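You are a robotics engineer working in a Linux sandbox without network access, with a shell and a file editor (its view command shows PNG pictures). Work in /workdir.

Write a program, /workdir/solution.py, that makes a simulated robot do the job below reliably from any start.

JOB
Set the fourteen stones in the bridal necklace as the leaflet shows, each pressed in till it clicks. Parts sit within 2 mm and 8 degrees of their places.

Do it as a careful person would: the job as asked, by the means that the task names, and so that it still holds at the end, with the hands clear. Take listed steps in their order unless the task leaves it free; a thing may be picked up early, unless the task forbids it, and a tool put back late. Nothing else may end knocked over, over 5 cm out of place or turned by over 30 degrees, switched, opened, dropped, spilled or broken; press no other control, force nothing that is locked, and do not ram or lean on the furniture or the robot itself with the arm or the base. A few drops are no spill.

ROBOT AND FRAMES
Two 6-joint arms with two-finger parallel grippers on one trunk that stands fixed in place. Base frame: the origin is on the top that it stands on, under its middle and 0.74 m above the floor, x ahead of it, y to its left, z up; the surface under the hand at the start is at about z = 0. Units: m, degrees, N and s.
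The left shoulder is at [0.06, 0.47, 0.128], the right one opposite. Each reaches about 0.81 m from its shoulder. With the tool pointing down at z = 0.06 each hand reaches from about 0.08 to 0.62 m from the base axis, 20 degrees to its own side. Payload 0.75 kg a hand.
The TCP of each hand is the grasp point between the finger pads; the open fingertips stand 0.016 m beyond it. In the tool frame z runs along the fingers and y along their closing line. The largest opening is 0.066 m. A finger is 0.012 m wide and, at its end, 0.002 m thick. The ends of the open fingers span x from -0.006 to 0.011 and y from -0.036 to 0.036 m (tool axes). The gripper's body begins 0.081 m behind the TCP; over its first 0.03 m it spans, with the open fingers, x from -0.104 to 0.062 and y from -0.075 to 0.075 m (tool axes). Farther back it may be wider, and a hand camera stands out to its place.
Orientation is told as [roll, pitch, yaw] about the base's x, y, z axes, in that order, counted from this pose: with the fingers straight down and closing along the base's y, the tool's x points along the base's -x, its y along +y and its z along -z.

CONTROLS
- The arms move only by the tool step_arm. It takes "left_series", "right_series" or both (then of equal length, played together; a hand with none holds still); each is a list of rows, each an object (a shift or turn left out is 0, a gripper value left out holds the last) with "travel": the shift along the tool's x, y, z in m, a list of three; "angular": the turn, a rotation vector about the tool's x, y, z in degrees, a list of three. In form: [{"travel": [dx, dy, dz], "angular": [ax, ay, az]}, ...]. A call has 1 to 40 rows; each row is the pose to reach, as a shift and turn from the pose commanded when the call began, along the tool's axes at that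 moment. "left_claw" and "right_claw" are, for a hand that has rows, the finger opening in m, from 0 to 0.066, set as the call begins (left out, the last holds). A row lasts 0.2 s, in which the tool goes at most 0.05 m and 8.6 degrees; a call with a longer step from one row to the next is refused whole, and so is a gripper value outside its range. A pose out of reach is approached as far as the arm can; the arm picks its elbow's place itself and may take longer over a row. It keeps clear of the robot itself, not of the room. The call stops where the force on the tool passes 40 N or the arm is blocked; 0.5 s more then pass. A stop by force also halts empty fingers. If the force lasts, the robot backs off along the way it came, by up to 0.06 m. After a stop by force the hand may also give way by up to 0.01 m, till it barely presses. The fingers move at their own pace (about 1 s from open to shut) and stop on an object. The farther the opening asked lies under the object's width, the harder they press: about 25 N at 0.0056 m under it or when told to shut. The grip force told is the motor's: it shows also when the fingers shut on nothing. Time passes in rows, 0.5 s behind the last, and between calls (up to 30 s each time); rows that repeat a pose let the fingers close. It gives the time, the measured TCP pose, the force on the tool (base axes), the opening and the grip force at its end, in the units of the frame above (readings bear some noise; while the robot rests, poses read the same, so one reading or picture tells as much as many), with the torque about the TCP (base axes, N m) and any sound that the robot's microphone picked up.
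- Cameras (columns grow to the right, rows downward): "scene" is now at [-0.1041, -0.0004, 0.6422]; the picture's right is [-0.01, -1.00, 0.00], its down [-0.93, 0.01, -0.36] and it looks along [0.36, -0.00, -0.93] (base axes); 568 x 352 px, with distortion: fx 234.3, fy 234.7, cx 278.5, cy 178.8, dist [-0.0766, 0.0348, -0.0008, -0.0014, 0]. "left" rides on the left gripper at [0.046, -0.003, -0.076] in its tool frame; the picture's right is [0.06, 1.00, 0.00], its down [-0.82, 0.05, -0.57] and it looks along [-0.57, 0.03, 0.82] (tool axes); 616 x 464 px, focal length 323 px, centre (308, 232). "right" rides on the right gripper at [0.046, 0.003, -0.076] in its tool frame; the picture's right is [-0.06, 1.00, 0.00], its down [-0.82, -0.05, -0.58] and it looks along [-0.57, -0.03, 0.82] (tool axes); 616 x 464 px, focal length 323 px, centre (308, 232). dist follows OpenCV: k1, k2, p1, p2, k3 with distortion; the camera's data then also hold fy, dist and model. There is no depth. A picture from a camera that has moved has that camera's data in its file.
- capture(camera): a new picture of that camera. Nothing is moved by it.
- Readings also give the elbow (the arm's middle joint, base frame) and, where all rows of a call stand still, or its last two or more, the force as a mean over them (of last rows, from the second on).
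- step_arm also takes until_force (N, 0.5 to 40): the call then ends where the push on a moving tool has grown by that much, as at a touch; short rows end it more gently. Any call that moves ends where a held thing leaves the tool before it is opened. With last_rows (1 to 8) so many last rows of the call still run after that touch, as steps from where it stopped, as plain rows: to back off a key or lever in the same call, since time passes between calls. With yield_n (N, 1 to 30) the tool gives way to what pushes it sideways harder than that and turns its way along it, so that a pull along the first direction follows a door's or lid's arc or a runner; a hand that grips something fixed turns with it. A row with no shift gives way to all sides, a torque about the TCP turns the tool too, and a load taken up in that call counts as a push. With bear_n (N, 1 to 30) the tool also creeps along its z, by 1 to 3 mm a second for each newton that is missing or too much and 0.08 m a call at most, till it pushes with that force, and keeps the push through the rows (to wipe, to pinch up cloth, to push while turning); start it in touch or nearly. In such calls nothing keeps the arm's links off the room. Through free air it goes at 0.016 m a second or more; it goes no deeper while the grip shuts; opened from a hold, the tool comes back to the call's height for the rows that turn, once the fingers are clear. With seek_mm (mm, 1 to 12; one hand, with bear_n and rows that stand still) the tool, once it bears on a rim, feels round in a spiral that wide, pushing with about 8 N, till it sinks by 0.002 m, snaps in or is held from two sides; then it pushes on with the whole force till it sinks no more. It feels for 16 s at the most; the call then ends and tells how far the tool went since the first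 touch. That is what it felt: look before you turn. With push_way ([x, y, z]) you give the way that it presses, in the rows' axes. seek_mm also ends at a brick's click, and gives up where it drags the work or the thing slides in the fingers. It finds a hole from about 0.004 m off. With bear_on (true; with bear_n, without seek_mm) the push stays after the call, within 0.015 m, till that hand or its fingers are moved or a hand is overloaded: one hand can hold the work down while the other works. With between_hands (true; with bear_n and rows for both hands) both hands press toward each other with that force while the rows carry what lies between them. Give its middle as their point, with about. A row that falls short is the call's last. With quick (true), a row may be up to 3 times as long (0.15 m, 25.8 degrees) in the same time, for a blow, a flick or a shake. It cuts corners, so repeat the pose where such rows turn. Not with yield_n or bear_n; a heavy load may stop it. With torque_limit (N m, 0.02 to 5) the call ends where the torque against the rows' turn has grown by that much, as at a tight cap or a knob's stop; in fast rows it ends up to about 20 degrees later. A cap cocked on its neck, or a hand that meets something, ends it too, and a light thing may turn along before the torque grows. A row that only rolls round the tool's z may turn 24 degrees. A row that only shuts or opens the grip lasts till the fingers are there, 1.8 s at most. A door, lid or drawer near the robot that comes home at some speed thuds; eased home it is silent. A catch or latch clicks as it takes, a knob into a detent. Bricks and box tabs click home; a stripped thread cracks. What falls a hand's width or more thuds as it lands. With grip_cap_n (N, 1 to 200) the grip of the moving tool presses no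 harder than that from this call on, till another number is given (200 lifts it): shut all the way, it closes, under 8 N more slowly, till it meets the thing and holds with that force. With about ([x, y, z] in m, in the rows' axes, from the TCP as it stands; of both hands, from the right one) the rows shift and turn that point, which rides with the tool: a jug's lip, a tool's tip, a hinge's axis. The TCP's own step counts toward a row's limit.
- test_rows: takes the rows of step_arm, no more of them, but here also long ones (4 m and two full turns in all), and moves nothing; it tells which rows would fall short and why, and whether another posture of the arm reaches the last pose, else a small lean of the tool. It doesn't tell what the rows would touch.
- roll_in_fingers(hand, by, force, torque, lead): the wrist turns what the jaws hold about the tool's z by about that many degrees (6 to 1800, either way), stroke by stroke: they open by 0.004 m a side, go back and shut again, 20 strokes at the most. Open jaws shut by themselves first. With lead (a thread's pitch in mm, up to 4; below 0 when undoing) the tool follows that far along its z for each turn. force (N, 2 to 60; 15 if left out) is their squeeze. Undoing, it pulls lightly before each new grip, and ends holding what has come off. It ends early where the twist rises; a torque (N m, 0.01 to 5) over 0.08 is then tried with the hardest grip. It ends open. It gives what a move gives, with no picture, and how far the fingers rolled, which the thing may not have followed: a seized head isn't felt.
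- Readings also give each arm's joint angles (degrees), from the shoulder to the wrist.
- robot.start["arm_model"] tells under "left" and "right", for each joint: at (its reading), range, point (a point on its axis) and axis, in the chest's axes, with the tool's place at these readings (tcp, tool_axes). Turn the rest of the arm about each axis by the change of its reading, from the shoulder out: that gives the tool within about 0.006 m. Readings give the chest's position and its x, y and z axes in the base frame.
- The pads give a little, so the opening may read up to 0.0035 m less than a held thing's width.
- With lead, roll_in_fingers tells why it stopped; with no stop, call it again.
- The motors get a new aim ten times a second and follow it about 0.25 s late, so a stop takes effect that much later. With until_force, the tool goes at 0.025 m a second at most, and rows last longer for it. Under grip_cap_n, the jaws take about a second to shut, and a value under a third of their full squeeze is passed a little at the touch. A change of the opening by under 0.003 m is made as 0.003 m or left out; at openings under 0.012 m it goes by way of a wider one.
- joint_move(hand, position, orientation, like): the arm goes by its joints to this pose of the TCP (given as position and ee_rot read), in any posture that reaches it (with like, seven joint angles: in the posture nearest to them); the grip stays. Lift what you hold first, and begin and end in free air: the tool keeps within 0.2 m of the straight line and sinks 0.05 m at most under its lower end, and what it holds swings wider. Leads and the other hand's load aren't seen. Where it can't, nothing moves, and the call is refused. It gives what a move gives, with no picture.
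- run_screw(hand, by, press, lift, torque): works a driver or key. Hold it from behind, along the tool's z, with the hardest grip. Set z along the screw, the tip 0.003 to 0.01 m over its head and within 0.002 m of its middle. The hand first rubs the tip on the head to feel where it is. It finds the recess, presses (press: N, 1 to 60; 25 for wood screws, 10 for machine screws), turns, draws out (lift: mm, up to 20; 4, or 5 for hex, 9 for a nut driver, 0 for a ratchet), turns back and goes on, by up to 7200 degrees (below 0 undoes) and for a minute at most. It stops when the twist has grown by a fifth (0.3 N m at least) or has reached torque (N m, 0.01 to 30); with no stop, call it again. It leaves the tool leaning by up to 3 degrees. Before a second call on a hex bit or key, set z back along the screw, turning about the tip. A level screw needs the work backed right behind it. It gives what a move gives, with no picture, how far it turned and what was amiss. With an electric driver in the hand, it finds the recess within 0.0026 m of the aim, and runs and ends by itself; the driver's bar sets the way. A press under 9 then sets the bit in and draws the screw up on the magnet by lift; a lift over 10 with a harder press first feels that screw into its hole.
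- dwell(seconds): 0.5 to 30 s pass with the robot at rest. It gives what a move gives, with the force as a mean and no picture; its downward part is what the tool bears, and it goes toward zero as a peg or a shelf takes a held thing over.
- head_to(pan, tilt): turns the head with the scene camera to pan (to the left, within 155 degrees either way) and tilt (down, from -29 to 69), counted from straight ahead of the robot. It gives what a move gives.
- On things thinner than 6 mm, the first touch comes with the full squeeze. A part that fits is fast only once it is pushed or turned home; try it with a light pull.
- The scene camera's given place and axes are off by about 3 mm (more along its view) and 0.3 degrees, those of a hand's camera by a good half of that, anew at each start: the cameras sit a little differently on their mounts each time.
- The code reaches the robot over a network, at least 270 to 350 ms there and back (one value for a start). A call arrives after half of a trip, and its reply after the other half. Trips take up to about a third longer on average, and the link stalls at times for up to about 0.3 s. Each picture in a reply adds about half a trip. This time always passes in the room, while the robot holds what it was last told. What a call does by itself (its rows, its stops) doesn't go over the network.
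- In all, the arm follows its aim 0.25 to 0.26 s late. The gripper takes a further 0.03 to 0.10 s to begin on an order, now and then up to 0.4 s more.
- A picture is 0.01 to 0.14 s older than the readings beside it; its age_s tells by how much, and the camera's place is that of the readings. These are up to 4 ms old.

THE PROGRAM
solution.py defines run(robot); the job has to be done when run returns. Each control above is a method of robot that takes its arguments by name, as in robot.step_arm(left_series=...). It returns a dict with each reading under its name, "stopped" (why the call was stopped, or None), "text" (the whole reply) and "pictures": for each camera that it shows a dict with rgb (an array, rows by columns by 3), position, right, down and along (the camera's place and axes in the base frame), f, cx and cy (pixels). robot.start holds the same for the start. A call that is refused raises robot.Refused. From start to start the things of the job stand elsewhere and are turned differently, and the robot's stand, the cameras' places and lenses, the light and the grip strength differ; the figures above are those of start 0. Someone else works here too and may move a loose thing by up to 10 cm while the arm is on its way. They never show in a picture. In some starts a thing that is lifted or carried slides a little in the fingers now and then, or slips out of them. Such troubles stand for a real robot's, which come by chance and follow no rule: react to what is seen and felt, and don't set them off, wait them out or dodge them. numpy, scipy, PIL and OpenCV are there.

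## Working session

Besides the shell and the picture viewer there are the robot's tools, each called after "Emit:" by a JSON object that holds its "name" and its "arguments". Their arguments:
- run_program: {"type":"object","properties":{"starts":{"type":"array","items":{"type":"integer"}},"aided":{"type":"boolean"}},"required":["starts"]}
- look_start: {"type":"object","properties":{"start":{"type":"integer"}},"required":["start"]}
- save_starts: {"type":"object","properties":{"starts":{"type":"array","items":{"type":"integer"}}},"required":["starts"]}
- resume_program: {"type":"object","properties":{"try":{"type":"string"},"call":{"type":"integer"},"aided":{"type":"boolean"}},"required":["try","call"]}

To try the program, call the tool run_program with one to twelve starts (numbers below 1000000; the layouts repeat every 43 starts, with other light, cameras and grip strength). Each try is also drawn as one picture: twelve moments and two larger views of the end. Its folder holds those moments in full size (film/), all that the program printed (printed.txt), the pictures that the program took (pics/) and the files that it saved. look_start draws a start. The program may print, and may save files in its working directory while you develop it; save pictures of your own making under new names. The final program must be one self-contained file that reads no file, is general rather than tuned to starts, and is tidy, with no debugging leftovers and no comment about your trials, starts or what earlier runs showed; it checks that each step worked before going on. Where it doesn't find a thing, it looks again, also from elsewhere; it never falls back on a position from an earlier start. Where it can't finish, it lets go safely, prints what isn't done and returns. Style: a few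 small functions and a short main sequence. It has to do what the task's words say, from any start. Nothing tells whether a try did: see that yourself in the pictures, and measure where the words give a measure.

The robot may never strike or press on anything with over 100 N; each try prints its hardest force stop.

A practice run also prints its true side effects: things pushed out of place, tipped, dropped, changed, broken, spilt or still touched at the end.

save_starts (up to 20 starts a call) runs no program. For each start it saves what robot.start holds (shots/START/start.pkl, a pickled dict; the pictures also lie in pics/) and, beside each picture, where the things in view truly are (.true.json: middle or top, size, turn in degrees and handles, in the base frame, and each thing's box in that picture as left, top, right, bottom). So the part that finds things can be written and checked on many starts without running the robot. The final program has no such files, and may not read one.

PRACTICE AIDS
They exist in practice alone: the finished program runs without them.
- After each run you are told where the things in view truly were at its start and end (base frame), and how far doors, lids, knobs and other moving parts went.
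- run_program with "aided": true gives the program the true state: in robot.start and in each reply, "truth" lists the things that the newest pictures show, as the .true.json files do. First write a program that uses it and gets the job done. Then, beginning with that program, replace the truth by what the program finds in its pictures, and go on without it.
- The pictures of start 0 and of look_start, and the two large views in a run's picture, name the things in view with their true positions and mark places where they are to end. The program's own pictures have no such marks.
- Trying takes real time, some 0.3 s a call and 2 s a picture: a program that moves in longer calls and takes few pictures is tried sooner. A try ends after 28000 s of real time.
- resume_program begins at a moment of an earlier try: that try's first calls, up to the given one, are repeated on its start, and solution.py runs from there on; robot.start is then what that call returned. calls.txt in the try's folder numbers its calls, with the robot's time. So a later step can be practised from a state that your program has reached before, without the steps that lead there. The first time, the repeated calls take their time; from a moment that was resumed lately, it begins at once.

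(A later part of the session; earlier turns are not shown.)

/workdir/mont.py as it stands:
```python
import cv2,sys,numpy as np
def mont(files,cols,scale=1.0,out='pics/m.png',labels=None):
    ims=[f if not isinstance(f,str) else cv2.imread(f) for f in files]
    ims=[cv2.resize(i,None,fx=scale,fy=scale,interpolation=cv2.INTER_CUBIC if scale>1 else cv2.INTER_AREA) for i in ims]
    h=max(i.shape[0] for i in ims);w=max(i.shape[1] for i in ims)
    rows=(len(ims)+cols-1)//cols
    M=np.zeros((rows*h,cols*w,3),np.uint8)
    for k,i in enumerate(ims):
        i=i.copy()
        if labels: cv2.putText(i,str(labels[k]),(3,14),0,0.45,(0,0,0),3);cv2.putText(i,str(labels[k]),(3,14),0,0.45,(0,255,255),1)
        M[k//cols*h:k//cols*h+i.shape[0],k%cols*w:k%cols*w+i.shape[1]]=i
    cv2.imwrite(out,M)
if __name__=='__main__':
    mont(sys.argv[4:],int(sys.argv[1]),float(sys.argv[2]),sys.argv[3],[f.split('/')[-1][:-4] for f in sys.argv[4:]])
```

```bash
cd /workdir && cat src/c_room.py src/d_neck.py src/e_stone.py
```

```text
# ---------------------------------------------------------------- the room

LEAFLET = np.array([[0, -210, 0], [0, 210, 0], [135, 210, 265], [135, -210, 265]])  # from the middle of its foot
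MAP = box(np.arange(0, 500, 2), np.arange(-300, 300, 2), [15])


def table_colour(view):
    """The colour of the mint table top in this picture."""
    pixels = view.rgb[view.seen > 0]
    mint = pixels[(pixels[:, 1] > pixels[:, 0] * 1.02) & (pixels[:, 2] > pixels[:, 1] * .75) & (pixels[:, 1] > 90)]
    return np.median(mint[mint[:, 1] >= np.median(mint[:, 1])], 0)


def fit_outline(view, likeness, outline, x, spread):
    """Slides and turns a flat model on the table till it covers the likeliest pixels."""
    running = running_sums(cv2.GaussianBlur(likeness, (0, 0), 1.5))
    score = lambda x: hull_sums(running, view.project(placed(outline, x * [1, 1, 0], rot(x * [0, 0, 1]))), 400)[:, 0]
    x, best = search(score, x, spread, 20, 200)
    return pose(x * [1, 1, 0], rot(x * [0, 0, 1])), best


class Room:
    """Where the necklace lies, how high the ground is, and what the grippers must keep away from."""

    def __init__(self):
        self.leaflet, self.necklace, self.bases, self.side_wall = None, None, [], -np.inf

    def see(self, view):
        """Reads the scene camera's picture; tells whether necklace and leaflet were in it."""
        red, green, blue = np.moveaxis(cv2.GaussianBlur(view.rgb, (0, 0), .6) / table_colour(view) + .01, 2, 0)
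        white = (green > .7) & (red > green * 1.08) & (abs(blue / green - 1) < .08)
        gold = (red > green * 1.2) & (green > blue * 1.5) & (green > .3)
        from_above = sample(np.float32(gold), view.project(MAP).reshape(250, 300, 2)) > .5
        _, labels, sizes, _ = cv2.connectedComponentsWithStats(np.uint8(from_above))
        if len(sizes) < 2:
            return False
        x, y, _ = MAP[labels.ravel() == 1 + sizes[1:, 4].argmax()].mean(0)
        plate = np.c_[PLATE[1:-1], np.full(9, 15)]
        necklace, golden = fit_outline(view, gold - .4, plate, [x + 65, y, 0], [10, 10, 5])
        leaflet, whiter = fit_outline(view, white - (green > .5) * ~gold * .5, LEAFLET, [x + 200, y, 0], [40, 60, 8])
        if golden > 200 and whiter > 500:
            self.necklace, self.leaflet, self.side_wall = necklace, leaflet, necklace[1, 3] - 600
        return self.necklace is not None

    def level(self, X, margin=0):
        """The height of the pad or the necklace at these points, else 0, and whether the necklace is there."""
        x, y, _ = np.moveaxis(apply(inv(self.necklace), X), -1, 0)
        on_pad = (x > PAD[0, 0] - margin) & (x < PAD[2, 0] + margin) & (abs(y) < PAD[1, 1] + margin)
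        r = np.hypot(x, y)
        on_gold = (r > 45 - margin) & (r < np.where(x < 5 + margin, 127, 62) + margin) | (np.hypot(x + 138, y) < 22 + margin)
        return on_pad * 12. + on_gold * 3, on_gold

    def may_hold_stones(self, view, X):
        """Which pixels of a view, whose rays meet the table at X, show the part of it that stones can be on."""
        x, y, _ = np.moveaxis(X - self.necklace[:3, 3], -1, 0)
        eye = apply(inv(self.leaflet), view.T[:3, 3])
        rays, normal = apply(inv(self.leaflet), X) - eye, np.array([265, 0, -135])
        share = -((eye + [6, 0, 0]) @ normal) / (rays @ normal + 1e-6)
        hit = eye + rays * share[..., None]
        hidden = (share > 0) & (share < 1) & (abs(hit[..., 1]) < 215) & (hit[..., 2] < 280)
        return (X[..., 0] > -90) & (x < 228) & (y < 505) & (y > -580) & ~hidden

    def clearance(self, tool):
        """The least gap between the gripper and the robot, the table, the leaflet and what stands round the work."""
        X, tip = apply(tool, GRIPPER), apply(tool, PINCH)
        x, y, z = X.T
        gaps = [z - 12, np.hypot(x + .4 * np.maximum(z - 70, 0), y) - 50]
        for base in self.bases:
            gaps += [norm(X[:, :2] - base, axis=1) - np.interp(z, [125, 160, 190], [105, 85, 55]), [norm(tip[:2] - base) - 108]]
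        if self.necklace is not None:
            x, y, _ = (X - self.necklace[:3, 3]).T
            a, b, _ = apply(inv(self.leaflet), X).T
            gaps += [z - 12 - self.level(X)[0], y + 590, np.maximum(505 - y, z - 45), np.maximum(240 - x, z - 180),
                     np.max([.48 * z - a - 20, abs(b) - 225, z - 280], 0)]
        return np.concatenate(gaps).min()


# ---------------------------------------------------------------- the necklace

PLATE = polar(np.array([58, 85.6, 122, 122, 122, 122, 122, 122, 122, 85.6, 58]),
              [-87.8, -87.8, -66, -44, -22, 0, 22, 44, 66, 87.8, 87.8])
PAD = np.array([[-165, -126.5], [-165, 126.5], [68.3, 126.5], [68.3, -126.5], [-165, -126.5]])
PAD_TOP = 12
PINS = [(-48.7, 0), (30.7, 37.1), (30.7, -37.1), (-142.9, 16.3), (-142.9, -16.3)]
RIM = PLATE[1:-1] - 2 * unit(PLATE[1:-1])
BEADS = np.linspace(RIM[:-1], RIM[1:], 8)[1:].reshape(-1, 2)
GOLD_ON_NAVY, DOT_ON_GOLD, PAD_ON_TABLE, BEAD_ON_GOLD = range(4)


def necklace_edges(eye):
    """Edge points as seen from eye (necklace frame): x, y, z, the way to the darker side, kind."""
    edges = []

    def add(xy, z, way, kind):
        edges.append(np.c_[xy, z + 0 * xy[:, 0], way, kind + 0 * xy[:, 0]])

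    for corners, z, side, kind in ((PLATE, 15.2, 1, GOLD_ON_NAVY), (PAD, PAD_TOP, -1, PAD_ON_TABLE)):
        a, b = corners[:-1, None], corners[1:, None]
        xy = (a + (b - a) * np.linspace(.1, .9, 16)[:, None]).reshape(-1, 2)
        out = np.repeat(unit(b - a)[:, 0, ::-1] * [-1, 1], 16, 0)
        far = ((eye[:2] - xy) * out).sum(1) < 0
        add(xy[far], z, side * out[far], kind)
    for side, angles in ((-1, np.linspace(-160, 160, 60)), (1, np.r_[95:160:12j, -95:-160:12j])):
        out = np.c_[polar(1, angles), 0 * angles]
        ring = out * 54.45 + [0, 0, 16.8]
        rim = unit(np.cross(np.cross(out, [0, 0, 1]), ring - eye))
        ring += 2.3 * side * rim * np.sign((rim * out).sum(1))[:, None]
        add(ring[:, :2], ring[:, 2], side * out[:, :2], GOLD_ON_NAVY)
    out = polar(1, np.arange(0, 360, 45))
    for dot in polar(90, np.arange(-65, 66, 13)):
        add(dot + 2.6 * out, 15.05, -out, DOT_ON_GOLD)
    for pin in PINS:
        add(pin + 2.15 * out, 17.5, out, GOLD_ON_NAVY)
    for way in out[1::2]:
        add(BEADS + 1.55 * way, 15.7, way + 0 * BEADS, BEAD_ON_GOLD)
    return np.concatenate(edges)


def match_edges(view, image, T, reach):
    """Looks across each model edge for the real one: model points, pixels found, normals."""
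    edges = necklace_edges(T[:3, 3])
    X, way, kind = edges[:, :3], np.c_[edges[:, 3:5], 0 * edges[:, 0]], np.int32(edges[:, 5:])
    uv = view.project(X, T)
    normal = unit((view.project(X + np.cross(way, [0, 0, .1]), T) - uv)[:, ::-1] * [1, -1])
    normal *= np.sign(((view.project(X + way / 10, T) - uv) * normal).sum(1))[:, None]
    steps = np.arange(-reach - 4, reach + 4.1, .5)
    strip = sample(image, uv[:, None] + normal[:, None] * steps[:, None], np.nan)
    at = lambda k: np.moveaxis(strip[:, 8 + k:len(steps) - 8 + k], 2, 0)
    fall = np.nan_to_num(at(-1) - at(1))
    fall = np.where(kind == BEAD_ON_GOLD, fall[2], np.tensordot([.3, .59, .11], fall, 1))
    gold = (at(-4)[0] > 80) & (at(-4)[0] >= at(-4)[2] - 8) | (at(-4)[0] > 2 * at(-4)[2] + 25)
    navy = (at(7).max(0) < 140) & (at(7)[2] > .75 * at(7)[1]) & (at(7)[2] > .6 * at(7)[0])
    red = (at(4)[0] > at(4)[1] + 10) & (at(4)[2] > .5 * at(4)[1])
    table = at(-8)[1] > np.maximum(at(-8)[0] + 5, 90)
    bead = (at(-3)[2] > .5 * at(-3)[0]) & (at(-3)[0] > at(-3)[2] - 5) & (at(5)[2] < .5 * at(5)[0]) & (reach < 5)
    fits = np.choose(kind, [gold & navy, gold & red, table & navy, bead])[:, 1:-1]
    before, peak, after = fall[:, :-2], fall[:, 1:-1], fall[:, 2:]
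    score = peak * (fits & (peak >= before) & (peak >= after) & (peak > 6)) * (1 - .3 * abs(steps[9:-9]) / reach)
    offset = steps[9:-9] + .25 * (before - after) / np.minimum(before - 2 * peak + after, -1e-6)
    found = uv + normal * np.take_along_axis(offset, score.argmax(1)[:, None], 1)
    return X[score.any(1)], found[score.any(1)], normal[score.any(1)]


def track_necklace(view, guess, reaches, spread):
    """The necklace's pose as this view shows it, and how many edge points agree."""
    image = cv2.GaussianBlur(view.rgb, (0, 0), .6)
    image[view.seen == 0] = np.nan
    pivot, x, prior = pose([0, 0, 100]), np.zeros(6), np.repeat(spread, 3) ** -2.
    camera = lambda x: inv(guess) @ view.T @ pivot @ pose(x[:3], rot(x[3:])) @ inv(pivot)
    for reach in reaches:
        X, found, normal = match_edges(view, image, camera(x), reach)
        misses = lambda x: ((view.project(X, camera(x)) - found) * normal).sum(1)
        miss, step = misses(x), np.zeros(6)
        J = np.array([(misses(x + e) - miss) * 1e3 for e in np.eye(6) / 1e3]).T
        for _ in range(8):
            weighted = J.T / (max(.5, reach / 4) ** 2 + (miss + J @ step) ** 2) / 2
            step = -np.linalg.solve(weighted @ J + np.diag(prior), weighted @ miss + prior * x)
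        x = x + step
    return view.T @ inv(camera(x)), (abs(misses(x)) < 1).sum()


def fit_arm(arm, rough, mount, views):
    """Sets the joint offsets, the camera's seat and the necklace's pose that explain the views best."""
    necklace = lambda x: rough @ pose([*x[9:11], 0], rot([0, 0, x[11]]))

    def misses(x):
        seat, far = pose(x[6:9]) @ mount, pose([0, 0, 120])
        E = [inv(necklace(x) @ T @ far) @ arm.kinematics(q + x[:6])[0] @ seat @ far for q, T in views]
        return np.r_[np.ravel([(e[:3, 3] / .4, turn_of(e) / .15) for e in E]), x / np.repeat([2, 1.5, 3, 1], [6, 3, 2, 1])]

    x = least_squares(misses, np.zeros(12), loss='soft_l1').x
    arm.offset, arm.mount, arm.necklace = x[:6], pose(x[6:9]) @ mount, necklace(x)
    arm.x, arm.res = x, abs(misses(x)).max() #DEBUG


def calibrate(arm, rough):
    """Looks at the necklace from several sides and fits the arm to that; tells whether it was seen."""
    views, mount, arm.necklace = [], arm.mount, rough
    arm.look()
    for ahead, z, yaw, lean in ((-70, 120, 0, 20), (-70, 70, 0, 0), (-70, 80, -70, 0), (-60, 80, -150, 0),
                                (-60, 80, 50, 0), (-70, 90, -70, -25), (-70, 170, 0, 10)):
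        goal = rough @ tool_pose([ahead, 0, z], yaw * arm.sign, lean)
        goal[1, 3] = arm.sign * max(arm.sign * goal[1, 3], -10)
        if arm.travel(goal, 66):
            view = arm.look()
            seen, count = track_necklace(view, arm.necklace, [30, 25, 20, 15] * (not views) + [10, 8, 6, 4, 3, 2], [10, 4.])
            log('cal', arm, view=view, seen=seen, count=count) #DEBUG
            if count > 80:
                views.append((arm.q, inv(seen) @ view.T))
                fit_arm(arm, rough, mount, views)
    print('cal', arm.side, len(views), arm.x.round(1), arm.res.round(1)) if VERBOSE or arm.res > 3 else 0 #DEBUG
    return len(views) >= 3


# ---------------------------------------------------------------- seeing stones

TABLE, DARK, GOLD, RED, BLUE, GREEN, PINK, WHITE = range(8)
# A score for each colour, from log(red / green), log(blue / green), log(brightness) and 1, relative to the table's.
COLOUR_SCORES = np.float32([[-32.3, -5.3, -.1, 8.6], [1.7, 14.2, -7, 1.8], [15.9, -24.8, 3.2, -3.6], [29.1, -6.7, 3, -7.4],
                            [-8.5, 29.1, -7.3, -4.7], [-38.3, -18.2, -2.5, -.1], [18.9, 16.6, 2.8, .4], [13.5, -5.1, 7.8, 5]])
HALF_HEIGHT = 6.25


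class Kind:
    """A sort of stone: points on its gold collet and on its crown, from its middle, x along its length."""

    def __init__(self, name, colour, edge, symmetry):
        ring = lambda scale, z: np.c_[edge * scale, np.full(len(edge), z)]
        self.name, self.colour, self.turns = name, colour, np.arange(0, 360, symmetry)
        self.collet = np.r_[ring(.93, -HALF_HEIGHT), ring(1, -5.5), ring(1, 2.5)]
        self.crown = np.r_[ring(.92, 2.5), ring(.69 if symmetry == 90 else .81, 4.6), ring(.5, HALF_HEIGHT)]
        self.body = np.r_[self.collet, self.crown]
        self.waist = np.array([edge[abs(edge[:, 1]) > edge[:, 1].max() - .3, 0].mean(), 0, -1.5])


CIRCLE = polar(1, np.arange(0, 360, 15))
BLUE_SQUARE = Kind('blue square', BLUE, 7 * CIRCLE / abs(CIRCLE).max(1)[:, None], 90)
GREEN_SQUARE = Kind('green square', GREEN, 7 * CIRCLE / abs(CIRCLE).max(1)[:, None], 90)
PINK_ROUND = Kind('pink round', PINK, 7 * CIRCLE, 15)
PEARL = Kind('pearl', WHITE, 7 * CIRCLE, 15)
PEAR = Kind('green pear', GREEN, CIRCLE * [15, 10] * (1 - .33 * CIRCLE[:, :1] * [0, 1]), 360)
OVAL = Kind('red oval', RED, CIRCLE * [10.5, 7], 180)
KINDS = [BLUE_SQUARE, GREEN_SQUARE, PINK_ROUND, PEARL, PEAR, OVAL]
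UPRIGHT = Rotation.from_euler('ZYZ', box([0], [0], range(0, 360, 15)), degrees=True).as_matrix()
TILTED = Rotation.from_euler('ZYZ', np.r_[box(range(0, 360, 30), [90, 130], [0, 90, 180, 270]),
                                          box(range(0, 360, 90), [25], range(0, 360, 30)),
                                          box([0], [180], range(0, 360, 30))], degrees=True).as_matrix()


def colour_chances(rgb):
    red, green, blue = np.moveaxis(np.log(np.float32(rgb) + .08), -1, 0)
    return softmax(np.stack([red - green, blue - green, (red + green + blue) / 3, 0 * red + 1], -1) @ COLOUR_SCORES.T, -1)


class Patch:
    """The part of a view round one stone, in which poses of that stone are scored."""

    def __init__(self, view, middle, on_gold):
        self.view, self.eye, self.on_gold = view, view.T[:3, 3], on_gold
        self.scale = view.f / ((middle - self.eye) @ view.T[:3, 2])
        half = int(32 * self.scale) + 2
        self.corner = np.round(view.project(middle)) - half
        uv = self.corner + np.mgrid[:2 * half, :2 * half].T
        seen = sample(view.seen | on_gold, uv)
        self.chances = colour_chances(sample(view.rgb, uv) / view.white) * seen[..., None]

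    def at(self, X):
        """The colour chances where these points appear; all zero where they are hidden."""
        uv = (self.view.project(X) - self.corner)[None]
        return np.concatenate([sample(self.chances[..., k:k + 4].copy(), uv)[0] for k in (0, 4)], 1)

    def scorer(self, kind):
        """A function that gives for each pose the area (mm2) that agrees with it, less the area that doesn't."""
        table, dark, gold = np.moveaxis(self.chances[..., :3], 2, 0)
        own = self.chances[..., kind.colour]
        collet = gold - table - .4 * dark
        crown = .3 + .7 * own - 1.3 * gold if self.on_gold else own - table - dark - .3 * gold
        running = running_sums(np.dstack([collet, crown - collet]))

        def score(shifts, turns):
            low, high = (self.view.project(placed(X, shifts, turns)) - self.corner for X in (kind.collet, kind.crown))
            whole = hull_sums(running, np.concatenate([low, high], 1))
            from_above = ((self.eye - shifts) * turns[:, :, 2]).sum(1) > 0
            part = hull_sums(running, np.where(from_above[:, None, None], high, low))[:, 1]
            return (whole[:, 0] + np.where(from_above, part, whole[:, 1] - part)) / self.scale ** 2
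        return score

    def resting(self, kind, through, turns, level):
        """Middles on the rays through these points, for stones so turned whose foot is at level."""
        rays = through - self.eye
        return self.eye + rays * ((level - (turns[:, 2] @ kind.body.T).min(1) - self.eye[2]) / rays[..., 2])[:, None]

    def refine(self, kind, T, level, may_tilt, rounds=12):
        """The best pose near T with the foot at level, and its score."""
        scorer = self.scorer(kind)

        def poses(x):
            turns = rot(x[:, 2:]) @ T[:3, :3]
            return self.resting(kind, T[:3, 3] + x[:, :3] * [1, 1, 0], turns, level), turns

        x, score = search(lambda x: scorer(*poses(x)), np.zeros(5), [1.5, 1.5, 10 * may_tilt, 10 * may_tilt, 9], rounds, 56)
        return pose(*(part[0] for part in poses(x[None]))), score

    def outline(self, kind, T, margin=0):
        """The stone's pixels, grown by margin (mm)."""
        mask = np.zeros(self.chances.shape[:2], np.uint8)
        corners = self.view.project(apply(T, kind.collet.tolist() + kind.crown.tolist())) - self.corner
        cv2.fillConvexPoly(mask, cv2.convexHull(np.int32(corners + .5)), 1)
        return cv2.distanceTransform(1 - mask, cv2.DIST_L2, 3) <= margin * self.scale


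class Stone:
    """A loose stone: the sort and pose that fit the blob at a spot of a view best."""

    def __init__(self, view, spot, room, rounds=12):
        level, self.on_gold = room.level(spot)
        patch = Patch(view, spot, self.on_gold)
        table, dark = patch.at(spot * [1, 1, 0] + np.c_[15 * CIRCLE, [level] * 24])[:, :2].sum(0) + .01
        self.level = level or 6. * (dark > table)
        spot = view.on_level(view.project(spot), self.level + 7)
        fits = []
        for kind, turns in itertools.product(KINDS, (UPRIGHT, TILTED)):
            if kind.colour == WHITE or patch.chances[..., kind.colour].max() > .5 or turns is TILTED:
                shifts = patch.resting(kind, spot, turns, self.level)
                scores = patch.scorer(kind)(shifts, turns)
                fits += [(scores[k], kind, pose(shifts[k], turns[k])) for k in np.argsort(-scores)[:1 + (turns is TILTED)]]
        fits.sort(key=lambda fit: -fit[0])
        seeds = [fit for fit in fits if tilt_of(fit[2]) < 1][:2] + [fit for fit in fits if tilt_of(fit[2]) > 1][:3]
        fits = [(*patch.refine(kind, T, self.level, tilt_of(T) > 1, rounds), kind) for _, kind, T in seeds]
        self.T, score, self.kind = max(fits, key=lambda fit: fit[1] * (1.06 if tilt_of(fit[0]) < 1 else 1))
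        self.judge(patch, score)

    def judge(self, patch, score):
        """Notes how well the picture bears the pose out, and what lies round the stone."""
        inside = patch.outline(self.kind, self.T)
        around = patch.chances[patch.outline(self.kind, self.T, 3.5) & ~patch.outline(self.kind, self.T, 1.2)].mean(0)
        self.patch, self.crown_seen = patch, patch.chances[inside][:, self.kind.colour].sum() / patch.scale ** 2
        self.quality = score * patch.scale ** 2 / inside.sum() * (1 + self.on_gold / 2) - around[GOLD + self.on_gold:].sum()
        self.on_even_ground = not self.on_gold and around[:2].max() > .85 * around.sum()

    def follow(self, view, level):
        """Finds the stone again in a closer view, on ground of this height."""
        patch, self.level = Patch(view, self.place, self.on_gold), level
        self.T, score = patch.refine(self.kind, self.T, level, tilt_of(self.T) > 1)
        self.judge(patch, score)
        if self.quality < .05:
            raise Setback(f'the {self.kind.name} is not where it was')

    @property
    def place(self):
        return self.T[:3, 3]

    @property
    def sure(self):
        return self.quality > .42 and self.crown_seen > 35


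def find_spots(view, room):
    """Where this view shows a blob of a stone's colour and size, wholly in sight."""
    uv = np.mgrid[:view.rgb.shape[1], :view.rgb.shape[0]].T
    X, on_pad = view.on_level(uv, 9), view.on_level(uv, 13)
    area = (((X - view.T[:3, 3]) @ view.T[:3, 2]) / view.f) ** 2
    colours = colour_chances(view.rgb / view.white).argmax(2) * (room.may_hold_stones(view, X) & (view.seen > 0))
    near_pad, near_gold = room.level(on_pad, 8)
    colours[(colours == GOLD) & (near_gold | (near_pad > 0) & (room.level(on_pad, -8)[0] == 0))] = DARK
    clear = cv2.erode(view.seen, np.ones((5, 5)), borderValue=0)
    spots = []
    for colour in (RED, BLUE, GREEN, PINK, WHITE, GOLD):
        labels = cv2.connectedComponents(cv2.morphologyEx(np.uint8(colours == colour), cv2.MORPH_OPEN, np.ones((3, 3))))[1]
        areas = np.bincount(labels.ravel(), area.ravel())
        for k in np.flatnonzero((areas > 40) & (areas < 800)):
            blob = labels == k
            spot = X[blob].mean(0)
            if k and clear[blob].all() and all(norm(spot - other) > 14 for other in spots):
                spots.append(X[blob | (colours == GOLD) & (norm(X - spot, axis=2) < 13)].mean(0))
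    return [view.on_level(view.project(spot), room.level(spot)[0] + 9) for spot in spots]
```

```bash
cd /workdir && cat src/f_hand.py src/dbg.py src/g_job.py
```

```text
# ---------------------------------------------------------------- handling stones

ON_RIM, IN_SEAT, CLICKED = 24, 22, 20  # heights of a stone's middle
LEANS = (0, 15, -15, 30, -30, 38, -45)
RANDOM = np.random.default_rng(0)


def inspect(arm, stone, room):
    """The stone as seen from close by, from several sides if need be; None if it is not there."""
    yaw, sightings = yaw_of(arm.tool()), []
    for tried, (turn, lean) in enumerate(((0, 0), (180, -30), (90, -30), (-90, -30), (0, -30))):
        view = arm.look_at(stone.place, [2.5, 0, 75], yaw + turn, lean)
        spots = [spot for spot in find_spots(view, room) if norm(spot - stone.place) < 18] if view else []
        if spots:
            sightings.append(Stone(view, min(spots, key=lambda spot: norm(spot - stone.place)), room))
            log('inspect', arm, view=view, stone=sightings[-1]) #DEBUG
            if sightings[-1].sure and len(sightings) > stone.on_gold:
                return sightings[-1]
        elif tried and not sightings:
            break
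    sightings = [seen for seen in sightings if seen.quality > .25]
    return max(sightings, key=lambda seen: seen.quality * (10 + seen.crown_seen)) if len(sightings) > 1 else None


def grasp_at(stone, yaw, lean, gap):
    """The tool round the stone's collet, with the fingertips this far above the ground."""
    tool = tool_pose(apply(stone.T, stone.kind.waist), yaw, lean) @ pose(-PINCH)
    return raised(tool, stone.level + gap - tip_height(tool))


def finger_room(stone, yaw, width):
    """The share of the ground under the open fingers that is taken up by something else."""
    sides = np.outer([-1, 1], width / 2 + np.array([3, 6, 9, 12])).ravel()
    X = apply(pose([*stone.place[:2], stone.level], rot([0, 0, yaw])), box([-7, 0, 7], sides, [0]))
    patch = stone.patch
    behind = sample(np.float32(patch.outline(stone.kind, stone.T, 1)), (patch.view.project(X) - patch.corner)[None])[0]
    return (patch.at(X)[:, 1 + (stone.level > 0) + stone.on_gold:].sum(1) * (1 - behind)).mean()


def grasps(arm, stone, for_setting, whim):
    """Ways to take the stone, best first: yaw, lean, width, and whether it can go straight into a seat so."""
    level = tilt_of(stone.T) < 1 and (stone.on_even_ground or stone.level == PAD_TOP)
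    side = stone.T[:3, 0] if abs(stone.T[2, 0]) < abs(stone.T[2, 1]) else stone.T[:3, 1]
    yaws = np.degrees(np.arctan2(side[1], side[0])) + np.arange(0, 360, 15)
    widths = np.ptp(apply(stone.T, stone.kind.body)[:, :2] @ polar(1, 90 - yaws).T, axis=0)
    options = []
    for yaw, width in zip(yaws, widths):
        askew = (width - widths.min()) * (tilt_of(stone.T) < 45 or tilt_of(stone.T) > 160)
        cost = 40 * finger_room(stone, yaw, width) + askew + abs(wrapped(yaw - yaw_of(arm.tool()))) / 200
        for lean in LEANS:
            held = inv(tool_pose([0, 0, 0], yaw, lean)) @ stone.T
            tilt_left = min(tilt_of(tool_pose([0, 0, 0], 0, other) @ held) for other in LEANS)
            fit = for_setting and level and lean == 0 and askew < .15
            options.append((cost + .1 * abs(lean) + .2 * tilt_left - 3 * fit + whim * RANDOM.random(), yaw, lean, width, fit))
    return [option[1:] for option in sorted(options)]


def pick(arm, stone, for_setting, whim):
    """Takes the stone; tells whether it is held so that it can go into a seat."""
    for yaw, lean, width, fit in grasps(arm, stone, for_setting, whim):
        if arm.approach(grasp_at(stone, yaw, lean, 0), width + 17):
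            break
    else:
        raise Setback(f'the {stone.kind.name} is out of reach')
    rise = (np.ptp(apply(stone.T, stone.kind.body)[:, 2]) + 8) / np.cos(np.radians(lean))
    turn = yaw - yaw_of(stone.T)
    aim = lambda gap: grasp_at(stone, yaw_of(stone.T) + turn if fit and len(stone.kind.turns) < 5 else yaw, lean, gap)
    arm.land(backed(aim(0), rise))
    view = arm.look()
    stone.follow(view, stone.level)
    log('hover', arm, view=view, stone=stone, fit=fit, lean=lean) #DEBUG
    arm.touch(aim(0), rise)
    level0 = stone.level #DEBUG
    if tip_height(arm.tool()) > stone.level + 9:
        raise Setback('a finger came down on something')
    view = arm.look()
    stone.follow(view, tip_height(arm.tool()))
    log('tap', arm, view=view, stone=stone, dz=stone.level - level0) #DEBUG
    grasp = aim(5.2 if fit else 2)
    for _ in range(3):
        arm.land(grasp, rise)
        tool = arm.tool()
        if norm(apply(inv(grasp), tool[:3, 3]) / [2.5, 4, 1]) < 1:
            break
    arm.grip(0)
    log('shut', arm, goal=grasp, before=tool, width=width) #DEBUG
    if arm.opening < 8:
        arm.grip(width + 17)
        raise Setback(f'the fingers missed the {stone.kind.name}')
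    arm.stone, arm.held = stone, pose(apply(inv(tool), stone.place) * [1, 0, 1], (inv(grasp) @ stone.T)[:3, :3])
    print(f'  pick {arm.side[0]} {stone.kind.name} at {stone.place.round()} tilt {tilt_of(stone.T):.0f} q {stone.quality:.2f} fit {int(fit)} lean {lean} dz {stone.level - level0:.1f} open {arm.opening - width:.1f} held {arm.held[:3, 3].round(1)}') if VERBOSE else 0 #DEBUG
    return fit and abs(arm.opening + 1.2 - width) < 1.8


def set_down(arm, spots):
    """Stands the held stone on the first spot that suits, as upright as the wrist allows."""
    options = [(10 * rank + .2 * tilt_of(tool_pose(spot, yaw, lean) @ arm.held) + .1 * abs(lean)
                + abs(wrapped(yaw - yaw_of(arm.tool()))) / 200, rank, yaw, lean)
               for rank, spot in enumerate(spots) for yaw in range(0, 360, 15) for lean in LEANS]
    stone = arm.stone
    for _, rank, yaw, lean in sorted(options):
        goal = tool_pose(spots[rank], yaw, lean) @ pose(-arm.held[:3, 3])
        goal = raised(goal, PAD_TOP - min(tip_height(goal), apply(goal @ arm.held, stone.kind.body)[:, 2].min()))
        if arm.approach(goal):
            arm.land(raised(goal, 12))
            arm.touch(goal)
            arm.push(0)
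            stone.T, stone.on_gold = pose(spots[rank] + [0, 0, HALF_HEIGHT]), False
            log('down', arm, goal=goal) #DEBUG
            print(f'  down {arm.side} at {spots[rank].round()} lean {lean}') if VERBOSE else 0 #DEBUG
            arm.let_go()
            return
    raise Setback('there is no place to set the stone down')


def sight(arm, seat, necklace, height, spread):
    """The necklace's pose and the stone's, from one picture; the stone's middle is at this height over the seat."""
    view = arm.look()
    necklace, count = track_necklace(view, necklace, [8, 6, 4, 3, 2], [spread, spread / 3])
    guess = arm.tool() @ arm.held if arm.stone else necklace @ pose(seat.place + [0, 0, height])
    level = apply(necklace, seat.place)[2] + height - HALF_HEIGHT
    patch = Patch(view, guess[:3, 3], True)
    T, score = patch.refine(seat.kind, guess, level, False)
    log('sight', arm, view=view, seen=necklace, count=count, T_stone=T, score=score, guess=guess, seat=seat.place, kind=seat.kind.name, clicked=arm.clicked, height=height) #DEBUG
    if count < 15 or patch.chances[..., GOLD][patch.outline(seat.kind, T)].mean() > .85:
        raise Setback(f'the {seat.kind.name} or its seat is not to be seen')
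    if arm.stone:
        seen = inv(arm.tool()) @ T
        arm.held = pose(seen[:3, 3], (seen if seat.kind in (OVAL, PEAR) else arm.held)[:3, :3])
    return necklace, norm((apply(inv(necklace), T[:3, 3]) - seat.place)[:2])


def insert(arm, seat):
    """Tries the held stone on its seat till it sits, presses it in, lets go and checks it."""
    aim = lambda necklace, turn, shift: necklace @ pose(seat.place + shift, rot([0, 0, turn])) @ inv(arm.held)
    height = lambda: (arm.tool() @ arm.held)[2, 3]
    necklace, arm.clicked = arm.necklace, False
    turns = sorted(seat.kind.turns, key=lambda turn: abs(wrapped(yaw_of(aim(necklace, turn, 0)) - yaw_of(arm.tool()))))
    turn = next((turn for turn in turns if arm.approach(aim(necklace, turn, [0, 0, IN_SEAT]))), None)
    if turn is None:
        raise Setback(f'the seat of the {seat.kind.name} is out of reach')
    arm.land(aim(necklace, turn, [0, 0, 42]))
    necklace, _ = sight(arm, seat, necklace, height(), 3)
    # A touch beside the middle gives the height of the seat's rim.
    aside = apply(pose(R=aim(np.eye(4), turn, 0)[:3, :3]), [0, 3.5, 0]) * [1, 1, 0]
    arm.touch(aim(necklace, turn, aside * (1 if aside @ seat.place > 0 else -1) + [0, 0, ON_RIM]), rise=12)
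    necklace, miss = sight(arm, seat, necklace, ON_RIM, 1)
    rim = height()
    note = [f'{miss:.1f}'] #DEBUG
    for attempt in range(12):
        goal = aim(necklace, turn, [*RANDOM.normal(0, .08 * attempt, 2), 0])
        arm.land(raised(goal, rim - 4 - (goal @ arm.held)[2, 3]), rise=16, contact=True)
        note.append(f'{height() - rim:.1f}') #DEBUG
        if height() > rim - 1.2:
            sunk = rim - height()
            necklace, miss = sight(arm, seat, necklace, ON_RIM - max(sunk, 0), .7)
            rim = height() + max(sunk, 0)
            note[-1] += f'/{miss:.1f}' #DEBUG
            if miss < 1:
                arm.press([10])
                note[-1] += 'p' #DEBUG
        if height() < rim - 1.2 or arm.clicked:
            arm.press([13, 20, 27, 33])
            note[-1] += 'P' #DEBUG
            break
    print(f'  insert {arm.side} {seat.kind.name} {seat.place[:2].round()}', *note, arm.clicked) if VERBOSE or not arm.clicked else 0 #DEBUG
    if not arm.clicked:
        raise Setback(f'the {seat.kind.name} did not click')
    arm.let_go()
    arm.withdraw()
    seat.filled = arm.clicked and sight(arm, seat, necklace, CLICKED, 3)[1] < 2.5


import pickle, time, copy #DEBUG
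np.set_printoptions(precision=2, suppress=True, linewidth=200) #DEBUG
LOG, VERBOSE = [], True #DEBUG
import builtins #DEBUG
NOTES, SPY = [], [] #DEBUG
def print(*a): NOTES.append(f'{SPY[0].n:5d} ' + ' '.join(map(str, a))) #DEBUG
class Spy: #DEBUG
    def __init__(s, robot): s.robot, s.start, s.Refused, s.last, s.cap, s.n, s.pics = robot, robot.start, robot.Refused, robot.start, None, 0, 0; SPY.append(s) #DEBUG
    def __getattr__(s, name): #DEBUG
        def call(**kw): #DEBUG
            r = getattr(s.robot, name)(**kw); s.n += 1 #DEBUG
            if name == 'capture': s.cap = r; s.pics += 1 #DEBUG
            elif name != 'test_rows': s.last = r #DEBUG
            elif 'every row' not in r['text']: LOG.append(dict(tag='refused', n=s.n, text=r['text'])) #DEBUG
            if r.get('stopped') or r.get('heard') and 'snap' not in str(r['heard']) or name == 'step_arm' and 'out of reach' in r['text']: print('   call', s.n, name, r['text'].split('\n')[-1][:150], r.get('heard') or '') #DEBUG
            if r.get('heard'): LOG.append(dict(tag='heard', n=s.n, name=name, heard=r['heard'])) #DEBUG
            return r #DEBUG
        return call #DEBUG
def plain(s): return dict(kind=s.kind.name, T=s.T.copy(), level=s.level, quality=s.quality, crown_seen=s.crown_seen, even=s.on_even_ground, on_gold=s.on_gold) #DEBUG
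def log(tag, arm, view=None, **kw): #DEBUG
    if 'stone' in kw: kw['stone'] = plain(kw['stone']) #DEBUG
    if 'stones' in kw: kw['stones'] = [plain(s) for s in kw['stones']] #DEBUG
    d = dict(tag=tag, side=arm.side, q=arm.q.copy(), command=arm.command.copy(), lag=arm.lag.copy(), offset=arm.offset.copy(), mount=arm.mount.copy(), tool=arm.tool(), opening=arm.opening, force=arm.robot.last[arm.side + '_ft_force'], n=arm.robot.n, time=arm.robot.last['time'], necklace=arm.necklace, held=arm.held, room=(arm.room.necklace, arm.room.leaflet), cpu=time.process_time(), **kw) #DEBUG
    if view is not None: #DEBUG
        p = dict(next(iter(arm.robot.cap['pictures'].values()))); p['rgb'] = arm.robot.pics #DEBUG
        d.update(pic=p, T=view.T.copy(), white=view.white, truth=arm.robot.cap.get('truth')) #DEBUG
    LOG.append(d) #DEBUG
def dump(robot): #DEBUG
    print('calls', robot.n, 'pics', robot.pics, 'cpu', round(time.process_time())) #DEBUG
    open('notes.txt', 'w').write('\n'.join(NOTES) + '\n') #DEBUG
    builtins.print(NOTES[-2], '|', sum('Trying' in n for n in NOTES), 'setbacks', sum('SLIP' in n for n in NOTES), 'slips') #DEBUG
    pickle.dump((LOG, {k: v for k, v in robot.start.items() if k != 'pictures'}), open('log.pk', 'wb')) #DEBUG


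# ---------------------------------------------------------------- the job

SPARE = np.array([[-138, 75, PAD_TOP], [-138, -75, PAD_TOP], [-112, 103, PAD_TOP], [-112, -103, PAD_TOP],
                  [0, 0, PAD_TOP], [40, 95, PAD_TOP], [40, -95, PAD_TOP]])  # bare places on the pad


class Seat:
    def __init__(self, kind, radius, angle):
        self.kind, self.place, self.filled = kind, np.r_[polar(radius, angle), 0], False


def leaflet_steps():
    seats = lambda kind, radius, *angles: [Seat(kind, radius, angle) for angle in angles]
    return [seats(BLUE_SQUARE, 73, -52, 52) + seats(GREEN_SQUARE, 73, 0),
            seats(PINK_ROUND, 107, -39, 39) + seats(PEARL, 73, -78, -26, 26, 78),
            seats(PEAR, 138.2, 0) + seats(OVAL, 107, -65, -13, 13, 65)]


class Job:
    """What is known of the stones, and the choice of what to do next."""

    def __init__(self, robot):
        self.robot, self.room, self.steps = robot, Room(), leaflet_steps()
        self.arms = [Arm(robot, side, self.room) for side in ('left', 'right')]
        self.room.bases = [arm.base for arm in self.arms]
        self.arm, self.stones, self.unseen, self.lost = self.arms[0], [], [], []
        self.rounds = self.setbacks = 0

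    def prepare(self):
        """Finds the necklace and calibrates both arms on it; tells whether that worked."""
        for arm in self.arms:
            arm.park()
        for pan, tilt in ((0, 58), (0, 66), (15, 52), (-15, 52)):
            self.robot.head_to(pan=pan, tilt=tilt)
            if self.room.see(View(self.robot.capture(camera='scene')['pictures']['scene'])):
                return all(calibrate(self.use(arm), self.room.necklace) for arm in self.arms)
        return False

    def use(self, arm):
        if arm is not self.arm and not self.arm.park():
            raise Setback('the other arm cannot make way')
        self.arm = arm
        return arm

    def nearest_arm(self, place):
        return min(self.arms, key=lambda arm: arm.distance(place))

    def search(self, target):
        """Looks at a place from high up and notes the stones round it."""
        arm = self.use(self.nearest_arm(target))
        view = arm.look_at(target, [-50, 0, 260], 110 * (self.rounds - 1))
        filled = [apply(arm.necklace, seat.place) for step in self.steps for seat in step if seat.filled]
        for spot in find_spots(view, self.room) if view else []:
            known = [stone for stone in self.stones if norm(stone.place - spot) < 15]
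            if not any(stone.sure for stone in known) and all(norm((place - spot)[:2]) > 15 for place in filled):
                best = max(known + [Stone(view, spot, self.room, rounds=5)], key=lambda stone: stone.quality)
                self.stones = [stone for stone in self.stones if stone not in known] + [best] * int(best.quality > .1)
        log('search', arm, view=view, stones=self.stones) #DEBUG

    def begin_round(self):
        """Forgets the stones, so that the whole table is searched, each time from another side."""
        self.stones, self.rounds = [], self.rounds + 1
        print('  round', self.rounds) if self.rounds > 1 else 0 #DEBUG
        self.unseen = [self.room.necklace[:3, 3] + [x, side * y, 0] for side in (self.arm.sign, -self.arm.sign)
                       for x, y in ((-100, 120), (-250, 100), (-220, 290), (-70, 370), (100, 330), (60, 160))]

    def handle(self, stone, seats):
        """Sets the stone if it can be; else it ends upright on the pad, where both arms reach it."""
        near = lambda arm, stone: [seat for seat in seats if seat.kind is stone.kind
                                   and arm.distance(apply(arm.necklace, seat.place)) < REACH]
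        arm = min(self.arms, key=lambda arm: arm.distance(stone.place)
                  - 500 * bool(arm.distance(stone.place) < REACH - 8 and near(arm, stone)))
        seen = inspect(self.use(arm), stone, self.room)
        self.stones.remove(stone)
        if seen is None:
            print('  gone', stone.kind.name, stone.place.round(), round(stone.quality, 2)) #DEBUG
            self.lost += [stone.place * [1, 1, 0]] * int(stone.sure)
            return
        self.stones.append(seen)
        if (seen.sure or tilt_of(seen.T) < 45) and all(seat.kind is not seen.kind for seat in seats):
            seen.quality, seen.crown_seen = 1, 100
            return
        if pick(arm, seen, bool(near(arm, seen)), 2 * self.setbacks):
            seat = max(near(arm, seen), key=lambda seat: seat.place[1] * arm.sign)
            self.stones.remove(seen)
            self.lost.append(apply(arm.necklace, seat.place))
            insert(arm, seat)
            if seat.filled:
                self.lost, self.setbacks = [], 0

    def put_aside(self):
        """Frees the hand: the stone goes on the pad, or is looked for if it has slipped out."""
        arm, stone = self.arm, self.arm.stone
        self.stones = [other for other in self.stones if other is not stone]
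        if arm.opening < 8:
            arm.stone = None
            self.lost.append(arm.tool()[:3, 3] * [1, 1, 0])
            print('  SLIP', stone.kind.name, arm.tool()[:3, 3].round()) #DEBUG
            return
        spots = [spot for spot in apply(arm.necklace, SPARE) if all(norm(other.place - spot) > 34 for other in self.stones)]
        set_down(arm, sorted(spots, key=lambda spot: max(arm.distance(spot) for arm in self.arms)))
        self.stones.insert(0, stone)

    def advance(self, seats):
        """Does the next thing that these empty seats need."""
        wanted = [stone for stone in self.stones if stone.sure and any(seat.kind is stone.kind for seat in seats)]
        doubtful = [stone for stone in self.stones if not stone.sure]
        if self.arm.stone:
            self.put_aside()
        elif self.lost:
            self.search(self.lost.pop())
        elif wanted:
            self.handle(min(wanted, key=lambda stone: stone.on_gold), seats)
        elif self.unseen:
            self.search(self.unseen.pop(0))
        elif doubtful:
            self.handle(max(doubtful, key=lambda stone: stone.quality - stone.on_gold), seats)
        else:
            self.begin_round()

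    def fill(self, step):
        """Works till the seats of one step are filled; tells whether they are."""
        for _ in range(90):
            seats = [seat for seat in step if not seat.filled]
            if not seats:
                return True
            try:
                self.advance(seats)
            except Setback as setback:
                self.setbacks += 1
                print(f'Trying again: {setback}.')
        return False

    def finish(self):
        """Frees the hand, takes the arms away and tells what is left to do."""
        for _ in range(3):
            try:
                if self.arm.stone:
                    self.put_aside()
                self.arm.park()
            except Setback:
                pass
        missing = [seat.kind.name for step in self.steps for seat in step if not seat.filled]
        print('Not set: ' + ', '.join(missing) if missing else 'All fourteen stones are set.')


def run(robot):
    robot = Spy(robot) #DEBUG
    job = Job(robot)
    try:
        if job.prepare():
            for step in job.steps:
                if not job.fill(step):
                    break
    finally:
        job.finish()
        dump(robot) #DEBUG
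```

```bash
cd /workdir && cat dev.py ed.py build.sh; ls runs | tail -12; ls runs/019_start0 | head; cat runs/019_start0/notes.txt | head -120
```

```text
import pickle,numpy as np,cv2,time,glob,sys,os
for f in ('a_geo','b_arm','c_room','d_neck','e_stone','f_hand'):
    exec(compile(open(f'/workdir/src/{f}.py').read(),f,'exec'))
def log(*a,**k): pass
from mont import mont
np.set_printoptions(precision=2,suppress=True,linewidth=200)
KIND={k.name:k for k in KINDS}
NAME={'blue square stone':'blue square','green square stone':'green square','pink round stone':'pink round','white pearl stone':'pearl','green pear stone':'green pear','red oval stone':'red oval'}
def load(name):
    f=glob.glob(f'/workdir/runs/{name}/log.pk')[0];L,S=pickle.load(open(f,'rb'))
    files=sorted([p for p in glob.glob(os.path.dirname(f)+'/pics/*.png') if not os.path.basename(p).startswith('000_')],key=lambda p:int(os.path.basename(p).split('_')[0]))
    for d in L:
        d['run']=name
        if 'pic' in d and isinstance(d['pic']['rgb'],int): d['file']=files[d['pic']['rgb']-1]
    return L,S
def runs(pat): return sorted(os.path.basename(os.path.dirname(f)) for p in pat.split(',') for f in glob.glob(f'/workdir/runs/{p}*/log.pk'))
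def logs(pat,*tags): return [d for r in runs(pat) for d in load(r)[0] if not tags or d['tag'] in tags]
def view_of(d):
    p=dict(d['pic']);p['rgb']=cv2.imread(d['file'])[...,::-1] if 'file' in d else cv2.imdecode(p['rgb'],1);v=View(p,d['T']);v.white=d.get('white')
    if 'dist' not in p:
        for side in (-1, 1):
            outline = v.project((FINGER + [0, d['opening'] / 2, 0]) * [1, side, 1], d['mount'])
            cv2.fillConvexPoly(v.seen, cv2.convexHull(np.int32(outline)), 0)
    return v
def room_of(d):
    R=Room();R.necklace,R.leaflet=d['room'];return R
def bgr(v): return np.uint8(np.clip(v.rgb,0,255))[...,::-1].copy()
def dots(im,uv,c=(0,0,255)):
    for u in np.reshape(uv,(-1,2)): cv2.circle(im,(int(round(u[0])),int(round(u[1]))),1,c,-1)
RUNS=['017_start0','017_start21','017_start37','017_start2','017_start32','017_start74','016_start14','016_start31']
def crop(v,X,half=22,size=140,im=None):
    u=v.project(X);r=half*v.f/((X-v.T[:3,3])@v.T[:3,2]);s=size/2/r
    M=np.array([[s,0,size/2-s*u[0]],[0,s,size/2-s*u[1]]])
    return cv2.warpAffine(bgr(v) if im is None else im,M,(size,size),flags=cv2.INTER_CUBIC),M
def drawn(v,kind,T,half=20,size=130,parts=(0,1)):
    im,M=crop(v,T[:3,3],half,size)
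    for k in parts:
        X,c=((kind.collet,(255,255,0)),(kind.crown,(255,255,255)))[k]
        cv2.polylines(im,[cv2.convexHull(np.int32((v.project(apply(T,X))@M[:,:2].T+M[:,2])*16))],True,c,1,cv2.LINE_AA,4)
    return im
def true_near(d,p,name=None):
    th=[t for t in d.get('truth') or [] if 'stone' in t['name'] and (name is None or NAME[t['name']]==name)]
    if not th: return None
    return min(th,key=lambda t:norm(np.array(t['centre'])*1000-p))
def sub(f,*pairs):
    s=open('/workdir/src/'+f).read()
    for a,b in zip(pairs[::2],pairs[1::2]):
        assert a in s,(f,a[:60])
        s=s.replace(a,b)
    open('/workdir/src/'+f,'w').write(s)
def cut(f,start,end,new):
    s=open('/workdir/src/'+f).read();i=s.index(start);j=s.index(end,i) if end else len(s)
    open('/workdir/src/'+f,'w').write(s[:i]+new+s[j:])
#!/bin/bash
cd /workdir/src
cat a_geo.py b_arm.py c_room.py d_neck.py e_stone.py f_hand.py dbg.py g_job.py > ../solution.py
[ "$1" = quiet ] && sed -i 's/LOG, VERBOSE = \[\], True/LOG, VERBOSE = [], False/' ../solution.py
python -c "import ast;ast.parse(open('/workdir/solution.py').read())" && wc -l ../solution.py
017_start32
017_start37
017_start74
018_start3
019_start0
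019_start1
019_start14
019_start2
019_start21
019_start32
019_start37
019_start5
calls.txt
film
film.png
log.pk
notes.txt
pics
printed.txt
solution.py
   30 cal left 7 [-0.6 -0.7  1.   1.4 -1.3  0.1  0.3 -0.7  1.4  0.3 -1.8  0.5] 2.1
   56 cal right 7 [ 0.7 -0.5  0.5 -1.5 -1.   3.2  0.3  0.  -2.7 -0.8 -6.3  0.6] 2.9
   76   pick r green square at [  84. -336.    5.] tilt 0 q 0.77 fit 0 lean 30 dz -1.4 open -0.7 held [ 2.3  0.  15.8]
   84   down right at [186. -57.  12.] lean 30
  100   pick r green square at [185. -60.  19.] tilt 8 q 0.77 fit 0 lean 0 dz -0.3 open -1.7 held [ 2.8 -0.  12.4]
  109   down right at [186. -57.  12.] lean 0
  125   pick r green square at [185. -58.  18.] tilt 0 q 0.76 fit 1 lean 0 dz -0.2 open -0.7 held [ 2.2  0.  16.6]
  137   insert right green square [-73.   0.] 3.9 -2.4P True
  171   pick l blue square at [151. 381.   5.] tilt 0 q 0.73 fit 0 lean 30 dz -1.1 open -0.7 held [ 2.1  0.  15.4]
  179   down left at [187. -52.  12.] lean 30
  196   pick r blue square at [191. -56.  18.] tilt 0 q 0.72 fit 1 lean 0 dz -0.1 open -0.7 held [ 2.5 -0.  16.6]
  216   insert right blue square [-45. -58.] 1.4 0.1/1.2 -0.1/1.2 2.2/3.1 -2.5P True
  247   pick l blue square at [353. 235.  12.] tilt 0 q 0.68 fit 0 lean 0 dz -0.2 open -0.7 held [ 2.   0.  12.9]
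  255   down left at [187. -52.  12.] lean 0
  271   pick l blue square at [189. -52.  21.] tilt 0 q 0.71 fit 1 lean 0 dz 3.1 open -0.7 held [ 3.7 -0.  15.6]
  283   insert left blue square [-45.  58.] 3.3 -2.3P True
  298 Trying again: a finger came down on something.
  315   pick r pearl at [ 216. -290.    5.] tilt 0 q 0.57 fit 1 lean 0 dz -0.9 open -1.6 held [ 1.4  0.  16.3]
  363   insert right pearl [-15. -71.] 6.3 -0.1/1.0p 0.1/0.7p -0.3/0.8p -0.5/4.1 -0.7/4.3 -0.6/0.8p -0.7/1.1 -0.6/1.1 -0.5/0.8p -0.7/0.4p -0.8/0.7p -0.9/2.1 False
  363 Trying again: the pearl did not click.
  372   down right at [186. -57.  12.] lean 0
  393   pick r pearl at [191. -68.  18.] tilt 0 q 0.36 fit 1 lean 0 dz -0.2 open -1.4 held [ 2.5  0.  16.1]
  409   insert right pearl [-15. -71.] 4.0 -2.4P False
  409 Trying again: the pearl did not click.
  418   down right at [186. -57.  12.] lean 0
  441   pick r pearl at [ 417. -176.    7.] tilt 0 q 0.48 fit 1 lean 0 dz 0.8 open -1.6 held [ 3.4 -0.  15.5]
  454   insert right pearl [-15. -71.] 2.0 -2.0P True
  476   pick l pearl at [205. 377.   4.] tilt 0 q 0.81 fit 1 lean 0 dz -2.4 open -1.6 held [ 3.2  0.  16. ]
  488   insert left pearl [-15.  71.] 3.2 -2.3P True
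  507   pick r pink round at [  64. -104.    5.] tilt 0 q 0.77 fit 1 lean 0 dz -0.8 open -1.7 held [ 1.9 -0.  15.5]
  549   insert right pink round [-83. -67.] 0.5 0.2/0.7p -0.0/0.4p -0.2/0.4p -0.2/0.3p -0.2/0.5p -0.2/0.3p 1.9/2.6 -2.2P False
  549 Trying again: the pink round did not click.
  557   down right at [325.  18.  12.] lean 0
  562 Trying again: the other arm cannot make way.
  562 Trying again: the other arm cannot make way.
  562 Trying again: the other arm cannot make way.
  562 Trying again: the other arm cannot make way.
  562 Trying again: the other arm cannot make way.
  562 Trying again: the other arm cannot make way.
  562 Trying again: the other arm cannot make way.
  562 Trying again: the other arm cannot make way.
  562 Trying again: the other arm cannot make way.
  562 Trying again: the other arm cannot make way.
  562 Trying again: the other arm cannot make way.
  562 Trying again: the other arm cannot make way.
  562 Trying again: the other arm cannot make way.
  562 Trying again: the other arm cannot make way.
  562 Trying again: the other arm cannot make way.
  562 Trying again: the other arm cannot make way.
  562 Trying again: the other arm cannot make way.
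  562 Trying again: the other arm cannot make way.
  562 Trying again: the other arm cannot make way.
  562 Trying again: the other arm cannot make way.
  562 Trying again: the other arm cannot make way.
  562 Trying again: the other arm cannot make way.
  562 Trying again: the other arm cannot make way.
  562 Trying again: the other arm cannot make way.
  562 Trying again: the other arm cannot make way.
  562 Trying again: the other arm cannot make way.
  562 Trying again: the other arm cannot make way.
  562 Trying again: the other arm cannot make way.
  562 Trying again: the other arm cannot make way.
  562 Trying again: the other arm cannot make way.
  562 Trying again: the other arm cannot make way.
  562 Trying again: the other arm cannot make way.
  562 Trying again: the other arm cannot make way.
  562 Trying again: the other arm cannot make way.
  562 Trying again: the other arm cannot make way.
  562 Trying again: the other arm cannot make way.
  562 Trying again: the other arm cannot make way.
  562 Trying again: the other arm cannot make way.
  562 Trying again: the other arm cannot make way.
  562 Trying again: the other arm cannot make way.
  562 Trying again: the other arm cannot make way.
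  562 Trying again: the other arm cannot make way.
  562 Trying again: the other arm cannot make way.
  562 Trying again: the other arm cannot make way.
  562 Trying again: the other arm cannot make way.
  562 Trying again: the other arm cannot make way.
  562 Trying again: the other arm cannot make way.
  562 Trying again: the other arm cannot make way.
  562 Trying again: the other arm cannot make way.
  562 Trying again: the other arm cannot make way.
  562 Trying again: the other arm cannot make way.
  562 Trying again: the other arm cannot make way.
  562 Trying again: the other arm cannot make way.
  562 Trying again: the other arm cannot make way.
  562 Trying again: the other arm cannot make way.
  562 Trying again: the other arm cannot make way.
  562 Trying again: the other arm cannot make way.
  562 Trying again: the other arm cannot make way.
  562 Trying again: the other arm cannot make way.
  562 Trying again: the other arm cannot make way.
  562 Trying again: the other arm cannot make way.
  562 Trying again: the other arm cannot make way.
  562 Trying again: the other arm cannot make way.
  562 Trying again: the other arm cannot make way.
  562 Trying again: the other arm cannot make way.
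  562 Trying again: the other arm cannot make way.
  562 Trying again: the other arm cannot make way.
  562 Trying again: the other arm cannot make way.
  562 Trying again: the other arm cannot make way.
  562 Trying again: the other arm cannot make way.
  562 Trying again: the other arm cannot make way.
  562 Trying again: the other arm cannot make way.
  562 Trying again: the other arm cannot make way.
  562 Trying again: the other arm cannot make way.
  562 Trying again: the other arm cannot make way.
  562 Trying again: the other arm cannot make way.
  562 Trying again: the other arm cannot make way.
  562 Trying again: the other arm cannot make way.
  562 Not set: pink round, pink round, pearl, pearl, green pear, red oval, red oval, red oval, red oval
  562 calls 562 pics 112 cpu 24
```

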